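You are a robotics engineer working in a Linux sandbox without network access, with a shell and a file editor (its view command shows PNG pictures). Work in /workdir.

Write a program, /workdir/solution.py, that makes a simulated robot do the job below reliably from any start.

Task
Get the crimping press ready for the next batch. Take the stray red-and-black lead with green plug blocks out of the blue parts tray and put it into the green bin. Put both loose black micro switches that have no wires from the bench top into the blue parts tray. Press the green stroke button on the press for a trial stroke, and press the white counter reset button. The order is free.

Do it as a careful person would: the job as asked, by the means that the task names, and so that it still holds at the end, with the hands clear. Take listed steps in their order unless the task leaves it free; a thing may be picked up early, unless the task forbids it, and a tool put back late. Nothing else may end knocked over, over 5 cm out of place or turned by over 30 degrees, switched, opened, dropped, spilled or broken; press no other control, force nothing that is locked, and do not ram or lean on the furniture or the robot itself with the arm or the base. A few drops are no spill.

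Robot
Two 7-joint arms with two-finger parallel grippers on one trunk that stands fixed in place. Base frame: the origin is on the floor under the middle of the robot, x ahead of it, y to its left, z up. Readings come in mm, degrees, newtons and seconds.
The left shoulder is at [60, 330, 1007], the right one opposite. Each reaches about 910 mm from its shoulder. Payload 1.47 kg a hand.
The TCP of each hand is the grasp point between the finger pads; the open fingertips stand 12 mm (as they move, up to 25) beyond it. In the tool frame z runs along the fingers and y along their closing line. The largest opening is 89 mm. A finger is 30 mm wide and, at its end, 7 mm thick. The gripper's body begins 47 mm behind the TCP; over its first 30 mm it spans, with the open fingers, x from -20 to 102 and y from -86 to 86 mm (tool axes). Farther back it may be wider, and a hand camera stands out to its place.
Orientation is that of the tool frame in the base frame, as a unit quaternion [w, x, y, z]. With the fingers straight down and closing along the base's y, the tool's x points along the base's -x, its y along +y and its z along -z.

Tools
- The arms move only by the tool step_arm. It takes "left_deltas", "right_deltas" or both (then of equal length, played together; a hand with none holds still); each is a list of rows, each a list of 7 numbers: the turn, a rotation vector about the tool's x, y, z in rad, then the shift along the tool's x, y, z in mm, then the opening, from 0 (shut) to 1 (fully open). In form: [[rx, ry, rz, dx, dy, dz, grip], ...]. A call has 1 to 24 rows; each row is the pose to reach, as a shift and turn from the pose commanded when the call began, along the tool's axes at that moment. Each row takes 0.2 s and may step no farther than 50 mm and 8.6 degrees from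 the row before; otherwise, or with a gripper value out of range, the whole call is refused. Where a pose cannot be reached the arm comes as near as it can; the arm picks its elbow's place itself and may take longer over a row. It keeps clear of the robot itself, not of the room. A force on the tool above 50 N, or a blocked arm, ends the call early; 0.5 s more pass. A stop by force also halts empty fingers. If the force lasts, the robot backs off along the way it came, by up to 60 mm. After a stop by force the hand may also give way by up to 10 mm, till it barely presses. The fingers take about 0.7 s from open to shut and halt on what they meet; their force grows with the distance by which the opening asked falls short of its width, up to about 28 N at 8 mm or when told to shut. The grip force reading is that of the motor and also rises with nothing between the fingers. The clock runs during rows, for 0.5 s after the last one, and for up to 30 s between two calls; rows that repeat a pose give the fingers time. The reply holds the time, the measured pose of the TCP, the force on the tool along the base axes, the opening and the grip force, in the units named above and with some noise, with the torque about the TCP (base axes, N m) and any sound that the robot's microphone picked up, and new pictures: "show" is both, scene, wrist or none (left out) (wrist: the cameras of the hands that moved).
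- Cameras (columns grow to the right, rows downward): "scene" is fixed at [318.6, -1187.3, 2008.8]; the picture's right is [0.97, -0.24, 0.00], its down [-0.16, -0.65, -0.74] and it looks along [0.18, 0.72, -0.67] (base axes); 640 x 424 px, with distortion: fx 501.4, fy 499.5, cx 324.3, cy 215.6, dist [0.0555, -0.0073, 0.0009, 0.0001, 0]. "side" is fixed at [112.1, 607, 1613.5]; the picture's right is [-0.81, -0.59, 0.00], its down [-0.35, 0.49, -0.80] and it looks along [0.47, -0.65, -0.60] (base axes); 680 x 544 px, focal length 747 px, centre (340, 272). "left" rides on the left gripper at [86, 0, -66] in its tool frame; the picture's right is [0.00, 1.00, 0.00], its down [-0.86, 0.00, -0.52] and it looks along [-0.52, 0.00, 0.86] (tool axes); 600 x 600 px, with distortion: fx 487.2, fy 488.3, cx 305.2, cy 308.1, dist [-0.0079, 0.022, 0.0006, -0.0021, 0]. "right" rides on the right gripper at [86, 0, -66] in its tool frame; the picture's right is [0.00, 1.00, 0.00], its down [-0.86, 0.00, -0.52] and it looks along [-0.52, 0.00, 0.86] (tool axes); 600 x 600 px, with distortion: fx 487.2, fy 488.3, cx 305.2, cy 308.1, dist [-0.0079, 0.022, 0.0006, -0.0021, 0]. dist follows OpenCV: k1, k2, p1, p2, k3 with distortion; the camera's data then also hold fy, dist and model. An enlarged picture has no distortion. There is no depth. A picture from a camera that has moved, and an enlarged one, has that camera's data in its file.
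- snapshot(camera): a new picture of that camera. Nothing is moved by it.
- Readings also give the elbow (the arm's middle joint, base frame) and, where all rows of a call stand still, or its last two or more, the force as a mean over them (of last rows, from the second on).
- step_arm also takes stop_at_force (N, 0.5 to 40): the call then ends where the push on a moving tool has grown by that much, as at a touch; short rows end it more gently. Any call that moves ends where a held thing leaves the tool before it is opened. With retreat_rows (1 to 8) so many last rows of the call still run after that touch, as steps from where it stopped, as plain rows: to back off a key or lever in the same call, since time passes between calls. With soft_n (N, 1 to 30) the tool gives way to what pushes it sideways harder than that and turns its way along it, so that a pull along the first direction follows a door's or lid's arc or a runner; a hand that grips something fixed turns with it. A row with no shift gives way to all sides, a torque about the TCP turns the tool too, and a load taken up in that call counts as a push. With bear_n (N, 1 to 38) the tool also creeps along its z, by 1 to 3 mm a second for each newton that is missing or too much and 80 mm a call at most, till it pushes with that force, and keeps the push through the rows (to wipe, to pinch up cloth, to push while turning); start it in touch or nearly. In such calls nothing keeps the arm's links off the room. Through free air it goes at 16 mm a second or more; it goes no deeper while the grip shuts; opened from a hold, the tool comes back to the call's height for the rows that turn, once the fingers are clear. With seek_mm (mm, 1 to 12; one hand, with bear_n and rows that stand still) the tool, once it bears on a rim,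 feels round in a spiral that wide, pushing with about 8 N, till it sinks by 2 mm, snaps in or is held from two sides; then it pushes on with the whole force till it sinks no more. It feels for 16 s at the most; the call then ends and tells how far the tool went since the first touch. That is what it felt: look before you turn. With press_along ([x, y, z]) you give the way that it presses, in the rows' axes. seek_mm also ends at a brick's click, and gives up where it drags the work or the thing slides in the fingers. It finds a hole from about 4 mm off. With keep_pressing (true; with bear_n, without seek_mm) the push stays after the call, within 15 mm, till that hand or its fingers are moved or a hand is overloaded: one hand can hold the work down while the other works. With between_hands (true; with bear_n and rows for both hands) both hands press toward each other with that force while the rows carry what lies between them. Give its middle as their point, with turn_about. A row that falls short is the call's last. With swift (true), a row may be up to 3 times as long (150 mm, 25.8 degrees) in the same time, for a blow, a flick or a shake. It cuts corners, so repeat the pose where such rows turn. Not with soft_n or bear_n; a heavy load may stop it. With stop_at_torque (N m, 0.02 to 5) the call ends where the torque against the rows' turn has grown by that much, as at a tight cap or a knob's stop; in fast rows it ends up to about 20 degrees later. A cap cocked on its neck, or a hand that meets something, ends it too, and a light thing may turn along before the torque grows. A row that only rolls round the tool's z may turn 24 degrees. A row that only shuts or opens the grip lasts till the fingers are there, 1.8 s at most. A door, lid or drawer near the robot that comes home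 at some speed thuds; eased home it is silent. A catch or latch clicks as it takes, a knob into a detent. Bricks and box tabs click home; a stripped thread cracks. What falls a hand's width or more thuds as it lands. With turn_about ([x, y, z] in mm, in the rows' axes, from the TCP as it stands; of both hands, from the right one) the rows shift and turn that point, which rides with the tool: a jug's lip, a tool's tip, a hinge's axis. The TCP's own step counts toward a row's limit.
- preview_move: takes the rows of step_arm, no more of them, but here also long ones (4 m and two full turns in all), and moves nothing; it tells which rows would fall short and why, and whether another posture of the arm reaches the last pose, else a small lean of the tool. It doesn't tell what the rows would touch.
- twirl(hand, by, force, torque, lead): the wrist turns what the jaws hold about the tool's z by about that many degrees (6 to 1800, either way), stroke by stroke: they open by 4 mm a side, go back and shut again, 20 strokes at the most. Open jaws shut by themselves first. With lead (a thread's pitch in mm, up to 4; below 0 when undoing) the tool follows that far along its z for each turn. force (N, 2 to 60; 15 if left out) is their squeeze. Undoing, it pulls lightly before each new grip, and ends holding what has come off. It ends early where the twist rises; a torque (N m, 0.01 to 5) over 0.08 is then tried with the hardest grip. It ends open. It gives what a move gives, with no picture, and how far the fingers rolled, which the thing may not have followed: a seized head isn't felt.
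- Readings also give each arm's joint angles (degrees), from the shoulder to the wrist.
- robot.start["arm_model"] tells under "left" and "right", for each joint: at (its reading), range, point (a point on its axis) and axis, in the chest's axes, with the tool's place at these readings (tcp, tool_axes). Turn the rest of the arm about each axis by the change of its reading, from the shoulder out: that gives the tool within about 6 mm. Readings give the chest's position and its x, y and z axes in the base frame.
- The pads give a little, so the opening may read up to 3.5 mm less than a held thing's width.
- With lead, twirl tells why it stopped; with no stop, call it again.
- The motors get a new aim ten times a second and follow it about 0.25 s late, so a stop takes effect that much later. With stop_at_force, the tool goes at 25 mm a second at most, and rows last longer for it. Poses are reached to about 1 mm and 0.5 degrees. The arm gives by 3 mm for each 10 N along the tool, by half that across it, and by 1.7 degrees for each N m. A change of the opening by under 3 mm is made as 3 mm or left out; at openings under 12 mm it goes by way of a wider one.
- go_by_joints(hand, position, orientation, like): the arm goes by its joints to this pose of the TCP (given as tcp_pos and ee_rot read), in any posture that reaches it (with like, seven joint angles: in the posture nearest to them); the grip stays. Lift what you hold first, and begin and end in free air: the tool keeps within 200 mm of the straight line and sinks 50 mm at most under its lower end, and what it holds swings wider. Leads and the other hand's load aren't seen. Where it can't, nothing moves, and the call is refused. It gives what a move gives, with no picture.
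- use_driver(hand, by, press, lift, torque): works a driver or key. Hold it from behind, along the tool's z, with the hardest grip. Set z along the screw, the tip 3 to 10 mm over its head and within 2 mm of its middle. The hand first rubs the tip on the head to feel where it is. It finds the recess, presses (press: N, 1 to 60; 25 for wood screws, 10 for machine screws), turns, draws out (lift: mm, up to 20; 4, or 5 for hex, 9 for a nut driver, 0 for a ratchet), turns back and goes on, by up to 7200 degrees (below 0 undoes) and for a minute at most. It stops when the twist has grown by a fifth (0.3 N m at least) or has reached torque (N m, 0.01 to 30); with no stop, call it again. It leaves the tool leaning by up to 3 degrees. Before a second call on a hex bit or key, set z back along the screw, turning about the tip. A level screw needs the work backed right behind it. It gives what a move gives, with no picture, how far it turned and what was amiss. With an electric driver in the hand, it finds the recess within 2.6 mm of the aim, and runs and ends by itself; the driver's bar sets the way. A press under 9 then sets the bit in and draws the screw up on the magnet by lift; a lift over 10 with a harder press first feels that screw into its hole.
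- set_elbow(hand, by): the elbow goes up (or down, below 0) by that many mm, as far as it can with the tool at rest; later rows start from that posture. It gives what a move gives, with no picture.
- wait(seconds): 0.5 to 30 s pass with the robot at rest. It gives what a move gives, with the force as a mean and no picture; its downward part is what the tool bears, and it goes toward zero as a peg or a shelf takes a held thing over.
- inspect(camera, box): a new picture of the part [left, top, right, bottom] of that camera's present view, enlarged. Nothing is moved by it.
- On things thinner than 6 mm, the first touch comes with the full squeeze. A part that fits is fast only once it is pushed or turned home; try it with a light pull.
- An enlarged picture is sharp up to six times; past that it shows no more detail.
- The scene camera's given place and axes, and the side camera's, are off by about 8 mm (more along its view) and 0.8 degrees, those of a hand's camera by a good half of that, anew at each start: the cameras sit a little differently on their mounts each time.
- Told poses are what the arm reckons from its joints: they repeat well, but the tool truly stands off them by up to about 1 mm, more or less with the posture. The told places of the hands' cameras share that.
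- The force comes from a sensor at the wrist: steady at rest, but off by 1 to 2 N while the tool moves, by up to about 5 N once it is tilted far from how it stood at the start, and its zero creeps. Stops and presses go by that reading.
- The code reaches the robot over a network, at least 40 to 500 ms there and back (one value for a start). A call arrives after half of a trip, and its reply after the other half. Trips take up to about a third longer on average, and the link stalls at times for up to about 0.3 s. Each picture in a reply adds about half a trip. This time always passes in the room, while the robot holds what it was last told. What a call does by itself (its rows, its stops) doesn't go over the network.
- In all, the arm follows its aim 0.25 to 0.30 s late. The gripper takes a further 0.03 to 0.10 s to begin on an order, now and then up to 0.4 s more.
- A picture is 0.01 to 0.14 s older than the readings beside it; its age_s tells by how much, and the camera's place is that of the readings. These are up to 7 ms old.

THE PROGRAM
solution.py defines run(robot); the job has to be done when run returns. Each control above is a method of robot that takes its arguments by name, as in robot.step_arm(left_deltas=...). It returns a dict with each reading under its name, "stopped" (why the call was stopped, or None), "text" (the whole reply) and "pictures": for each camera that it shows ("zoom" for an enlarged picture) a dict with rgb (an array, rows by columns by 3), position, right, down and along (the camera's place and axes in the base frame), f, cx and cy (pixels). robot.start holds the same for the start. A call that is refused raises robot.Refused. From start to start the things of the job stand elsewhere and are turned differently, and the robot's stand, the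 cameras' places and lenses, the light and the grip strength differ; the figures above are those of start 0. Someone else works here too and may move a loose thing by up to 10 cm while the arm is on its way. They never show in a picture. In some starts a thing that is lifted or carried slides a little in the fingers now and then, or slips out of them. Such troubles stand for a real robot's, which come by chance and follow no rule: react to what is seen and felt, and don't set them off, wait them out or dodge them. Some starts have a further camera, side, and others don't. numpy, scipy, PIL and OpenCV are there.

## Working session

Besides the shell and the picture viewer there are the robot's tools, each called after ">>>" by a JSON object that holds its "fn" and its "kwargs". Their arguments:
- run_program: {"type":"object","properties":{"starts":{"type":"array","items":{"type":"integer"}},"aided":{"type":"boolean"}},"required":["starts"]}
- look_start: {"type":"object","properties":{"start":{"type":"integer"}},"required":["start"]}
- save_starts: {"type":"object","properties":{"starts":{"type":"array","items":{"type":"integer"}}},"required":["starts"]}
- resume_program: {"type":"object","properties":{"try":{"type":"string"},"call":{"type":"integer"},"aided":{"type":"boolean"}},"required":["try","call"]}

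Start 0 reads:
time: 0.0
left_tcp_pos: [366.1, 136.6, 1238.2]
left_ee_rot: [0.0, 0.002, 1.0, -0.001]
left_contact_force: [0.0, 0.0, 0.0]
left_torque: [0.0, 0.0, 0.0]
left_gripper_width: 88.7
left_gripper_force: 0.1
left_joint angles: [56.3, -14.0, -18.4, 84.9, -4.6, 108.4, -143.2]
left_elbow: [61.0, 358.1, 1303.1]
right_tcp_pos: [291.8, -132.1, 1300.1]
right_ee_rot: [0.0, 0.0, 1.0, 0.0]
right_contact_force: [0.0, 0.0, 0.0]
right_torque: [0.0, 0.0, 0.0]
right_gripper_width: 88.7
right_gripper_force: 0.1
right_joint angles: [38.9, -14.8, 1.1, 73.7, 0.3, 121.1, -139.8]
right_elbow: [40.2, -344.1, 1304.0]
chest position: [0.1, -0.1, 1007.0]
chest axes: [[1.0, -0.0002, 0.0], [0.0002, 1.0, 0.0], [0.0, 0.0, 1.0]]
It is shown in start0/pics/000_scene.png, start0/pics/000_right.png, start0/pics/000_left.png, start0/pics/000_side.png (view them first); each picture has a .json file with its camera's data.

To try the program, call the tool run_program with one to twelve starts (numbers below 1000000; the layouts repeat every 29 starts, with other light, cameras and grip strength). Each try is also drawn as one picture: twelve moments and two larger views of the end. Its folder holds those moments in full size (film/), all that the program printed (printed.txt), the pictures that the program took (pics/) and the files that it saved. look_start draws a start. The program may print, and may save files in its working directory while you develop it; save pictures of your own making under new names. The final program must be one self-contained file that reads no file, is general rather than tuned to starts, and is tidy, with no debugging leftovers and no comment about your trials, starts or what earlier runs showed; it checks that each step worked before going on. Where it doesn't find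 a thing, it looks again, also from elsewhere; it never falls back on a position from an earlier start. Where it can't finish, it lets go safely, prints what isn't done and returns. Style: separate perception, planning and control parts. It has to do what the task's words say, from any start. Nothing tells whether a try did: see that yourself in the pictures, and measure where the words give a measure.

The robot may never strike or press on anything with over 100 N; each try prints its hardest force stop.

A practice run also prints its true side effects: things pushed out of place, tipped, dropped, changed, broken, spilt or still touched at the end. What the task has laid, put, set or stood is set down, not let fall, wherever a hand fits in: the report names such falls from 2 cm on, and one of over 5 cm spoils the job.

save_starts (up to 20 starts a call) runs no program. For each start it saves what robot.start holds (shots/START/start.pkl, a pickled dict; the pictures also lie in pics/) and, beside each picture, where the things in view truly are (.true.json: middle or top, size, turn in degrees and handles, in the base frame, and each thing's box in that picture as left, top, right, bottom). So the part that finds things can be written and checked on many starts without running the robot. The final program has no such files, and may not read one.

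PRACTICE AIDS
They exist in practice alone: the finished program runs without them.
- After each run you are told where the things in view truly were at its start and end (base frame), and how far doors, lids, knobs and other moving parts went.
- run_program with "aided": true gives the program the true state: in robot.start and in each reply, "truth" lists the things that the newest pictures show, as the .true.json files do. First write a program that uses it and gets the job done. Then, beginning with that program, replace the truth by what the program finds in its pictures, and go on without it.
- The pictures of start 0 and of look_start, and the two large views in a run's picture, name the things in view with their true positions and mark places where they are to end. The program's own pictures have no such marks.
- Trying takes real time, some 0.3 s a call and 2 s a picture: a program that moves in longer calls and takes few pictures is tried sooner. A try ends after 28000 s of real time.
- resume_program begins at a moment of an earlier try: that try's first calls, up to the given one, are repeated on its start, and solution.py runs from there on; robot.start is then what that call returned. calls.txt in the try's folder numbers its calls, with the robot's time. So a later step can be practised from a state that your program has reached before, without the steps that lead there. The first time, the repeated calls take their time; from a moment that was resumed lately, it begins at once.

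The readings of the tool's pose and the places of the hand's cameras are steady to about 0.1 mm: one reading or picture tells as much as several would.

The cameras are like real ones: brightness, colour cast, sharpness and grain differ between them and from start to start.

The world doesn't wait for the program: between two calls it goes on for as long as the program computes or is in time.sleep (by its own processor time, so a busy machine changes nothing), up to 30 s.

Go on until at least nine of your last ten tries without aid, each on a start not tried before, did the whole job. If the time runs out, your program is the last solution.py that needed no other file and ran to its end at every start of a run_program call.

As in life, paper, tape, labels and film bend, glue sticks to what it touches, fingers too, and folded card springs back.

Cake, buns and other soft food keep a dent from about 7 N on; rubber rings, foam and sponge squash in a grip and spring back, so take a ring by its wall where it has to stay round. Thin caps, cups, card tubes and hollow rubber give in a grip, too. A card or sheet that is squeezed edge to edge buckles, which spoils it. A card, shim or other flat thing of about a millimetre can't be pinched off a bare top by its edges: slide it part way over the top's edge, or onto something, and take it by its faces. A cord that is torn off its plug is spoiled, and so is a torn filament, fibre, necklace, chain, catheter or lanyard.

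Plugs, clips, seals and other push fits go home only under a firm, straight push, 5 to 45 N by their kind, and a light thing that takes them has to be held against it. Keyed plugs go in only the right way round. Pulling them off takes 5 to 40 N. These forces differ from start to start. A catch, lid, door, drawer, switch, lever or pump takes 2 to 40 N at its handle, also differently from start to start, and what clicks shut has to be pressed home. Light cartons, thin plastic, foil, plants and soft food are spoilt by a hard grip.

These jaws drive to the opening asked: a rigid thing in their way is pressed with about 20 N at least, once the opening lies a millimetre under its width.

```bash
cd /workdir; ls -laR . | head -50; cat start0/pics/*.json; nproc; free -g; python3 -c "import cv2, numpy, scipy, PIL, sys; print(cv2.__version__, numpy.__version__, scipy.__version__, PIL.__version__, sys.version)"; pip list 2>/dev/null
```

```text
.:
total 16
drwxr-xr-x  4 agent agent 4096 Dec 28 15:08 .
drwxr-xr-x 22 root  root  4096 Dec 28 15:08 ..
drwxr-xr-x  2 agent agent 4096 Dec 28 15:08 pics
drwxr-xr-x  3 agent agent 4096 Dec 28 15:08 start0

./pics:
total 8
drwxr-xr-x 2 agent agent 4096 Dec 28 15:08 .
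drwxr-xr-x 4 agent agent 4096 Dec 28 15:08 ..

./start0:
total 12
drwxr-xr-x 3 agent agent 4096 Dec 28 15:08 .
drwxr-xr-x 4 agent agent 4096 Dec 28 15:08 ..
drwxr-xr-x 2 agent agent 4096 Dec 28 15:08 pics

./start0/pics:
total 1952
drwxr-xr-x 2 agent agent   4096 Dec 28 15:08 .
drwxr-xr-x 3 agent agent   4096 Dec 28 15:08 ..
-rw-r--r-- 1 agent agent    273 Jan  1  1970 000_left.json
-rw-r--r-- 1 agent agent 501898 Jan  1  1970 000_left.png
-rw-r--r-- 1 agent agent    272 Jan  1  1970 000_right.json
-rw-r--r-- 1 agent agent 452112 Jan  1  1970 000_right.png
-rw-r--r-- 1 agent agent    274 Jan  1  1970 000_scene.json
-rw-r--r-- 1 agent agent 404270 Jan  1  1970 000_scene.png
-rw-r--r-- 1 agent agent    195 Jan  1  1970 000_side.json
-rw-r--r-- 1 agent agent 608150 Jan  1  1970 000_side.png
{"position": [278.3, 136.5, 1304.3], "right": [0.0024, 1.0, -0.0011], "down": [0.8565, -0.0014, 0.5161], "along": [0.5161, -0.0022, -0.8565], "f": 487.2, "cx": 305.2, "cy": 308.1, "fy": 488.3, "dist": [-0.0079, 0.022, 0.0006, -0.0021, 0], "model": "radial", "age_s": 0.028}{"position": [205.7, -132.3, 1366.8], "right": [0.0005, 1.0, -0.0001], "down": [0.8565, -0.0003, 0.516], "along": [0.516, -0.0004, -0.8565], "f": 487.2, "cx": 305.2, "cy": 308.1, "fy": 488.3, "dist": [-0.0079, 0.022, 0.0006, -0.0021, 0], "model": "radial", "age_s": 0.032}{"position": [318.6, -1187.3, 2008.8], "right": [0.9714, -0.2375, 0.0], "down": [-0.1595, -0.6523, -0.741], "along": [0.176, 0.7198, -0.6715], "f": 501.4, "cx": 324.3, "cy": 215.6, "fy": 499.5, "dist": [0.0555, -0.0073, 0.0009, 0.0001, 0], "model": "radial", "age_s": 0.038}{"position": [112.1, 607.0, 1613.5], "right": [-0.81, -0.5864, 0.0], "down": [-0.3536, 0.4885, -0.7977], "along": [0.4677, -0.6462, -0.6031], "f": 747.3, "cx": 340.0, "cy": 272.0, "age_s":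 0.022}2
               total        used        free      shared  buff/cache   available
Mem:               3           0           3           0           0           3
Swap:              0           0           0
4.12.0 2.3.5 1.16.1 12.3.0 3.13.15 (main, Aug  5 2026, 12:25:43) [GCC 15.3.0]
```

View /workdir/start0/pics/000_scene.png

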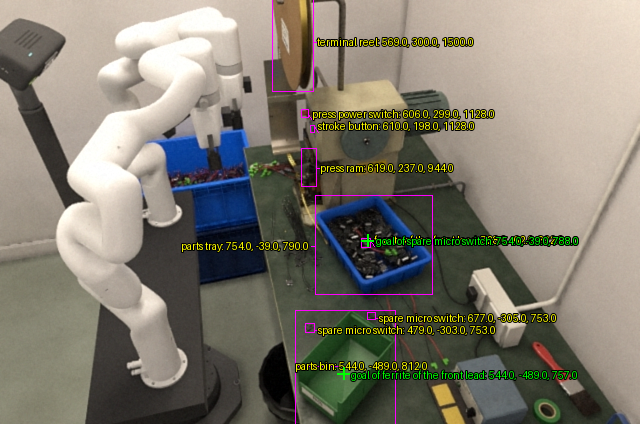

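View /workdir/start0/pics/000_side.png

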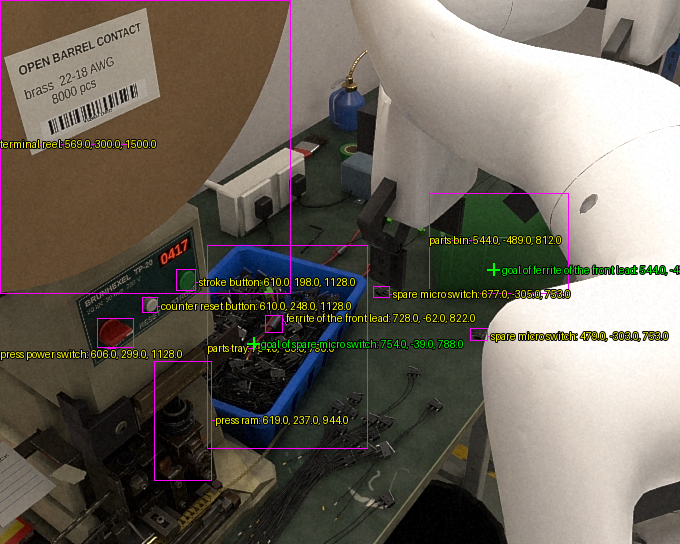

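View /workdir/start0/pics/000_left.png

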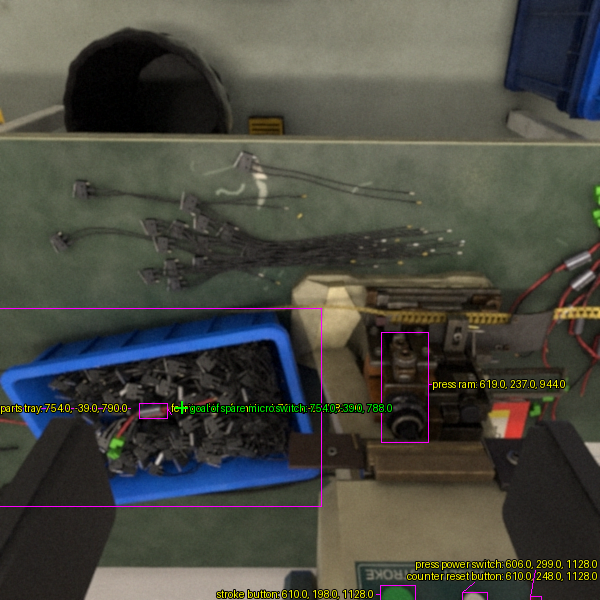

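View /workdir/start0/pics/000_right.png

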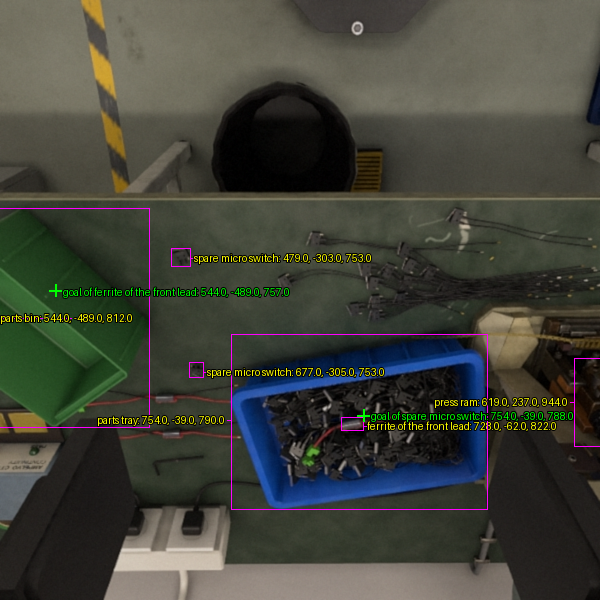

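>>> {"fn": "save_starts", "kwargs": {"starts": [0,1,2,3,4,5,6,7,8,9,10,11,12,13,14,15,16,17,18,19]}}

```text
shots/0: start.pkl, pics/000_scene.true.json, pics/000_right.true.json, pics/000_left.true.json, pics/000_side.true.json
shots/1: start.pkl, pics/000_scene.true.json, pics/000_right.true.json, pics/000_left.true.json, pics/000_side.true.json
shots/2: start.pkl, pics/000_scene.true.json, pics/000_right.true.json, pics/000_left.true.json, pics/000_side.true.json
shots/3: start.pkl, pics/000_scene.true.json, pics/000_right.true.json, pics/000_left.true.json, pics/000_side.true.json
shots/4: start.pkl, pics/000_scene.true.json, pics/000_right.true.json, pics/000_left.true.json, pics/000_side.true.json
shots/5: start.pkl, pics/000_scene.true.json, pics/000_right.true.json, pics/000_left.true.json, pics/000_side.true.json
shots/6: start.pkl, pics/000_scene.true.json, pics/000_right.true.json, pics/000_left.true.json, pics/000_side.true.json
shots/7: start.pkl, pics/000_scene.true.json, pics/000_right.true.json, pics/000_left.true.json, pics/000_side.true.json
shots/8: start.pkl, pics/000_scene.true.json, pics/000_right.true.json, pics/000_left.true.json, pics/000_side.true.json
shots/9: start.pkl, pics/000_scene.true.json, pics/000_right.true.json, pics/000_left.true.json, pics/000_side.true.json
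shots/10: start.pkl, pics/000_scene.true.json, pics/000_right.true.json, pics/000_left.true.json, pics/000_side.true.json
shots/11: start.pkl, pics/000_scene.true.json, pics/000_right.true.json, pics/000_left.true.json, pics/000_side.true.json
shots/12: start.pkl, pics/000_scene.true.json, pics/000_right.true.json, pics/000_left.true.json, pics/000_side.true.json
shots/13: start.pkl, pics/000_scene.true.json, pics/000_right.true.json, pics/000_left.true.json, pics/000_side.true.json
shots/14: start.pkl, pics/000_scene.true.json, pics/000_right.true.json, pics/000_left.true.json, pics/000_side.true.json
shots/15: start.pkl, pics/000_scene.true.json, pics/000_right.true.json, pics/000_left.true.json, pics/000_side.true.json
shots/16: start.pkl, pics/000_scene.true.json, pics/000_right.true.json, pics/000_left.true.json, pics/000_side.true.json
shots/17: start.pkl, pics/000_scene.true.json, pics/000_right.true.json, pics/000_left.true.json, pics/000_side.true.json
shots/18: start.pkl, pics/000_scene.true.json, pics/000_right.true.json, pics/000_left.true.json, pics/000_side.true.json
shots/19: start.pkl, pics/000_scene.true.json, pics/000_right.true.json, pics/000_left.true.json, pics/000_side.true.json
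```

```bash
cd /workdir; ls shots/0 shots/0/pics shots/1/pics; cat shots/0/pics/000_scene.true.json; echo; cat shots/0/pics/000_side.true.json; echo; python3 -c "
import pickle
s=pickle.load(open('shots/0/start.pkl','rb'))
for k,v in s.items():
    if k=='pictures':
        for c,p in v.items():
            print(c,{a:(b if a!='rgb' else b.shape) for a,b in p.items()})
    else: print(k,':',v)
"
```

```text
shots/0:
pics
start.pkl

shots/0/pics:
000_left.json
000_left.png
000_left.true.json
000_right.json
000_right.png
000_right.true.json
000_scene.json
000_scene.png
000_scene.true.json
000_side.json
000_side.png
000_side.true.json

shots/1/pics:
000_left.json
000_left.png
000_left.true.json
000_right.json
000_right.png
000_right.true.json
000_scene.json
000_scene.png
000_scene.true.json
000_side.json
000_side.png
000_side.true.json
{"time_s": 0.0, "things": [{"name": "ferrite of the front lead", "centre": [728.0, -62.0, 822.0], "size": [29.0, 16.0, 14.0], "yaw": -76.0, "tilt": 3, "foot_top_z": [814.0, 829.0], "box": [361, 238, 370, 247]}, {"name": "parts bin", "centre": [544.0, -489.0, 812.0], "size": [150.0, 235.0, 125.0], "yaw": -53.0, "tilt": 0, "foot_top_z": [750.0, 875.0], "handles": [[453.0, -558.0, 815.0]], "box": [295, 310, 395, 426]}, {"name": "spare micro switch", "centre": [479.0, -303.0, 753.0], "size": [27.0, 20.0, 7.0], "yaw": -162.0, "tilt": 0, "foot_top_z": [750.0, 757.0], "box": [305, 323, 314, 332]}, {"name": "parts tray", "centre": [754.0, -39.0, 790.0], "size": [365.0, 262.0, 80.0], "yaw": -78.0, "tilt": 0, "foot_top_z": [750.0, 830.0], "box": [315, 195, 432, 294]}, {"name": "spare micro switch", "centre": [677.0, -305.0, 753.0], "size": [27.0, 20.0, 7.0], "yaw": -12.0, "tilt": 0, "foot_top_z": [750.0, 757.0], "box": [367, 312, 375, 319]}, {"name":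 "stroke button", "centre": [610.0, 198.0, 1128.0], "handles": [[605.0, 198.0, 1128.0]], "moves": "slides", "axis": [1.0, 0.0, 0.0], "now": -0.0, "shut_open": [0.0, 4.0], "box": [310, 125, 314, 132]}, {"name": "counter reset button", "centre": [610.0, 248.0, 1128.0], "handles": [[605.0, 248.0, 1128.0]], "moves": "slides", "axis": [1.0, 0.0, 0.0], "now": -0.0, "shut_open": [0.0, 4.0]}, {"name": "press power switch", "centre": [606.0, 299.0, 1128.0], "handles": [[599.0, 299.0, 1128.0]], "moves": "turns", "axis": [1.0, 0.0, 0.0], "pivot": [614.0, 299.0, 1128.0], "now": 90.0, "shut_open": [0.0, 90.0], "box": [301, 109, 308, 117]}, {"name": "terminal reel", "centre": [569.0, 300.0, 1500.0], "moves": "turns", "axis": [-1.0, 0.0, 0.0], "pivot": [570.0, 300.0, 1500.0], "now": 0.0, "shut_open": [-190.0, 360.0], "box": [272, -1, 313, 91]}, {"name": "press ram", "centre": [619.0, 237.0, 944.0], "moves": "slides", "axis": [0.0, 0.0, -1.0], "now": 0.0, "shut_open": [0.0, 30.0], "box": [301, 148, 316, 186]}]}
{"time_s": 0.0, "things": [{"name": "ferrite of the front lead", "centre": [728.0, -62.0, 822.0], "size": [29.0, 16.0, 14.0], "yaw": -76.0, "tilt": 3, "foot_top_z": [814.0, 829.0], "box": [265, 315, 282, 332]}, {"name": "parts bin", "centre": [544.0, -489.0, 812.0], "size": [150.0, 235.0, 125.0], "yaw": -53.0, "tilt": 0, "foot_top_z": [750.0, 875.0], "handles": [[453.0, -558.0, 815.0]], "box": [429, 193, 568, 293]}, {"name": "spare micro switch", "centre": [479.0, -303.0, 753.0], "size": [27.0, 20.0, 7.0], "yaw": -162.0, "tilt": 0, "foot_top_z": [750.0, 757.0], "box": [470, 328, 487, 340]}, {"name": "parts tray", "centre": [754.0, -39.0, 790.0], "size": [365.0, 262.0, 80.0], "yaw": -78.0, "tilt": 0, "foot_top_z": [750.0, 830.0], "box": [207, 245, 367, 448]}, {"name": "spare micro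 switch", "centre": [677.0, -305.0, 753.0], "size": [27.0, 20.0, 7.0], "yaw": -12.0, "tilt": 0, "foot_top_z": [750.0, 757.0], "box": [373, 286, 389, 297]}, {"name": "stroke button", "centre": [610.0, 198.0, 1128.0], "handles": [[605.0, 198.0, 1128.0]], "moves": "slides", "axis": [1.0, 0.0, 0.0], "now": -0.0, "shut_open": [0.0, 4.0], "box": [176, 269, 195, 290]}, {"name": "counter reset button", "centre": [610.0, 248.0, 1128.0], "handles": [[605.0, 248.0, 1128.0]], "moves": "slides", "axis": [1.0, 0.0, 0.0], "now": -0.0, "shut_open": [0.0, 4.0], "box": [142, 297, 157, 312]}, {"name": "press power switch", "centre": [606.0, 299.0, 1128.0], "handles": [[599.0, 299.0, 1128.0]], "moves": "turns", "axis": [1.0, 0.0, 0.0], "pivot": [614.0, 299.0, 1128.0], "now": 90.0, "shut_open": [0.0, 90.0], "box": [97, 318, 133, 347]}, {"name": "terminal reel", "centre": [569.0, 300.0, 1500.0], "moves": "turns", "axis": [-1.0, 0.0, 0.0], "pivot": [570.0, 300.0, 1500.0], "now": 0.0, "shut_open": [-190.0, 360.0], "box": [0, 0, 290, 293]}, {"name": "press ram", "centre": [619.0, 237.0, 944.0], "moves": "slides", "axis": [0.0, 0.0, -1.0], "now": 0.0, "shut_open": [0.0, 30.0], "box": [154, 361, 211, 480]}]}
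stopped : None
text : time: 0.0
left_tcp_pos: [366.1, 136.6, 1238.2]
left_ee_rot: [0.0, 0.002, 1.0, -0.001]
left_contact_force: [0.0, 0.0, 0.0]
left_torque: [0.0, 0.0, 0.0]
left_gripper_width: 88.7
left_gripper_force: 0.1
left_joint angles: [56.3, -14.0, -18.4, 84.9, -4.6, 108.4, -143.2]
left_elbow: [61.0, 358.1, 1303.1]
right_tcp_pos: [291.8, -132.1, 1300.1]
right_ee_rot: [0.0, 0.0, 1.0, 0.0]
right_contact_force: [0.0, 0.0, 0.0]
right_torque: [0.0, 0.0, 0.0]
right_gripper_width: 88.7
right_gripper_force: 0.1
right_joint angles: [38.9, -14.8, 1.1, 73.7, 0.3, 121.1, -139.8]
right_elbow: [40.2, -344.1, 1304.0]
chest position: [0.1, -0.1, 1007.0]
chest axes: [[1.0, -0.0002, 0.0], [0.0002, 1.0, 0.0], [0.0, 0.0, 1.0]]
time : 0.0
left_tcp_pos : [366.1, 136.6, 1238.2]
left_ee_rot : [0.0, 0.002, 1.0, -0.001]
left_contact_force : [0.0, 0.0, 0.0]
left_torque : [0.0, 0.0, 0.0]
left_gripper_width : 88.7
left_gripper_force : 0.1
left_joint angles : [56.3, -14.0, -18.4, 84.9, -4.6, 108.4, -143.2]
left_elbow : [61.0, 358.1, 1303.1]
right_tcp_pos : [291.8, -132.1, 1300.1]
right_ee_rot : [0.0, 0.0, 1.0, 0.0]
right_contact_force : [0.0, 0.0, 0.0]
right_torque : [0.0, 0.0, 0.0]
right_gripper_width : 88.7
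right_gripper_force : 0.1
right_joint angles : [38.9, -14.8, 1.1, 73.7, 0.3, 121.1, -139.8]
right_elbow : [40.2, -344.1, 1304.0]
chest position : [0.1, -0.1, 1007.0]
chest axes : [[1.0, -0.0002, 0.0], [0.0002, 1.0, 0.0], [0.0, 0.0, 1.0]]
scene {'position': array([  318.6, -1187.3,  2008.8]), 'right': array([ 0.9714, -0.2375,  0.    ]), 'down': array([-0.1595, -0.6523, -0.741 ]), 'along': array([ 0.176 ,  0.7198, -0.6715]), 'f': 501.4, 'cx': 324.3, 'cy': 215.6, 'fy': 499.5, 'dist': array([ 0.0555, -0.0073,  0.0009,  0.0001,  0.    ]), 'model': 'radial', 'age_s': 0.038, 'rgb': (424, 640, 3)}
right {'position': array([ 205.7, -132.3, 1366.8]), 'right': array([ 5.e-04,  1.e+00, -1.e-04]), 'down': array([ 8.565e-01, -3.000e-04,  5.160e-01]), 'along': array([ 5.160e-01, -4.000e-04, -8.565e-01]), 'f': 487.2, 'cx': 305.2, 'cy': 308.1, 'fy': 488.3, 'dist': array([-0.0079,  0.022 ,  0.0006, -0.0021,  0.    ]), 'model': 'radial', 'age_s': 0.032, 'rgb': (600, 600, 3)}
left {'position': array([ 278.3,  136.5, 1304.3]), 'right': array([ 0.0024,  1.    , -0.0011]), 'down': array([ 0.8565, -0.0014,  0.5161]), 'along': array([ 0.5161, -0.0022, -0.8565]), 'f': 487.2, 'cx': 305.2, 'cy': 308.1, 'fy': 488.3, 'dist': array([-0.0079,  0.022 ,  0.0006, -0.0021,  0.    ]), 'model': 'radial', 'age_s': 0.028, 'rgb': (600, 600, 3)}
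side {'position': array([ 112.1,  607. , 1613.5]), 'right': array([-0.81  , -0.5864,  0.    ]), 'down': array([-0.3536,  0.4885, -0.7977]), 'along': array([ 0.4677, -0.6462, -0.6031]), 'f': 747.3, 'cx': 340.0, 'cy': 272.0, 'age_s': 0.022, 'rgb': (544, 680, 3)}
arm_model : {'left': {'at': [56.28, -14.03, -18.42, 84.86, -4.59, 108.38, -143.23], 'range': [[-175.0, 175.0], [-116.0, 118.0], [-175.0, 175.0], [-3.0, 181.0], [-175.0, 175.0], [-95.0, 178.0], [-175.0, 175.0]], 'point': [[60.0, 330.0, 0.0], [60.0, 330.0, 0.0], [20.6, 389.1, 284.3], [61.2, 358.1, 296.3], [305.3, 182.6, 477.9], [305.3, 182.6, 477.9], [366.0, 136.9, 380.9]], 'axis': [[0.0, 0.0, -1.0], [0.8318, 0.5551, 0.0], [0.1346, -0.2017, -0.9702], [0.619, 0.7816, -0.0766], [-0.7586, 0.5698, -0.316], [0.6007, 0.7994, -0.0007], [-0.0002, 0.001, 1.0]], 'slides': [False, False, False, False, False, False, False], 'tcp': [366.1, 136.7, 231.1], 'tool_axes': [[-1.0, 0.0027, -0.0002], [0.0027, 1.0, -0.001], [0.0002, -0.001, -1.0]]}, 'right': {'at': [38.91, -14.83, 1.11, 73.73, 0.34, 121.13, -139.82], 'range': [[-175.0, 175.0], [-116.0, 118.0], [-175.0, 175.0], [-3.0, 181.0], [-175.0, 175.0], [-95.0, 178.0], [-175.0, 175.0]], 'point': [[60.0, -330.0, 0.0], [60.0, -330.0, 0.0], [1.6, -377.1, 283.2], [40.5, -344.4, 296.7], [233.7, -180.8, 540.0], [233.7, -180.8, 540.0], [291.8, -131.8, 442.9]], 'axis': [[0.0, 0.0, 1.0], [-0.6281, 0.7781, 0.0], [-0.1992, -0.1608, 0.9667], [-0.6426, 0.7662, -0.005], [0.6544, 0.5522, 0.5165], [-0.6449, 0.7642, 0.0001], [-0.0004, -0.0002, -1.0]], 'slides': [False, False, False, False, False, False, False], 'tcp': [291.7, -131.8, 293.1], 'tool_axes': [[-1.0, 0.0004, 0.0004], [0.0004, 1.0, -0.0002], [-0.0004, -0.0002, -1.0]]}}
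```

>>> {"fn": "save_starts", "kwargs": {"starts": [20,21,22,23,24,25,26,27,28,29,30,31,32,33,34,35,36,37,38,39]}}

```text
shots/20: start.pkl, pics/000_scene.true.json, pics/000_right.true.json, pics/000_left.true.json, pics/000_side.true.json
shots/21: start.pkl, pics/000_scene.true.json, pics/000_right.true.json, pics/000_left.true.json, pics/000_side.true.json
shots/22: start.pkl, pics/000_scene.true.json, pics/000_right.true.json, pics/000_left.true.json, pics/000_side.true.json
shots/23: start.pkl, pics/000_scene.true.json, pics/000_right.true.json, pics/000_left.true.json, pics/000_side.true.json
shots/24: start.pkl, pics/000_scene.true.json, pics/000_right.true.json, pics/000_left.true.json, pics/000_side.true.json
shots/25: start.pkl, pics/000_scene.true.json, pics/000_right.true.json, pics/000_left.true.json, pics/000_side.true.json
shots/26: start.pkl, pics/000_scene.true.json, pics/000_right.true.json, pics/000_left.true.json, pics/000_side.true.json
shots/27: start.pkl, pics/000_scene.true.json, pics/000_right.true.json, pics/000_left.true.json, pics/000_side.true.json
shots/28: start.pkl, pics/000_scene.true.json, pics/000_right.true.json, pics/000_left.true.json, pics/000_side.true.json
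shots/29: start.pkl, pics/000_scene.true.json, pics/000_right.true.json, pics/000_left.true.json, pics/000_side.true.json
shots/30: start.pkl, pics/000_scene.true.json, pics/000_right.true.json, pics/000_left.true.json, pics/000_side.true.json
shots/31: start.pkl, pics/000_scene.true.json, pics/000_right.true.json, pics/000_left.true.json, pics/000_side.true.json
shots/32: start.pkl, pics/000_scene.true.json, pics/000_right.true.json, pics/000_left.true.json, pics/000_side.true.json
shots/33: start.pkl, pics/000_scene.true.json, pics/000_right.true.json, pics/000_left.true.json, pics/000_side.true.json
shots/34: start.pkl, pics/000_scene.true.json, pics/000_right.true.json, pics/000_left.true.json, pics/000_side.true.json
shots/35: start.pkl, pics/000_scene.true.json, pics/000_right.true.json, pics/000_left.true.json, pics/000_side.true.json
shots/36: start.pkl, pics/000_scene.true.json, pics/000_right.true.json, pics/000_left.true.json, pics/000_side.true.json
shots/37: start.pkl, pics/000_scene.true.json, pics/000_right.true.json, pics/000_left.true.json, pics/000_side.true.json
shots/38: start.pkl, pics/000_scene.true.json, pics/000_right.true.json, pics/000_left.true.json, pics/000_side.true.json
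shots/39: start.pkl, pics/000_scene.true.json, pics/000_right.true.json, pics/000_left.true.json, pics/000_side.true.json
```

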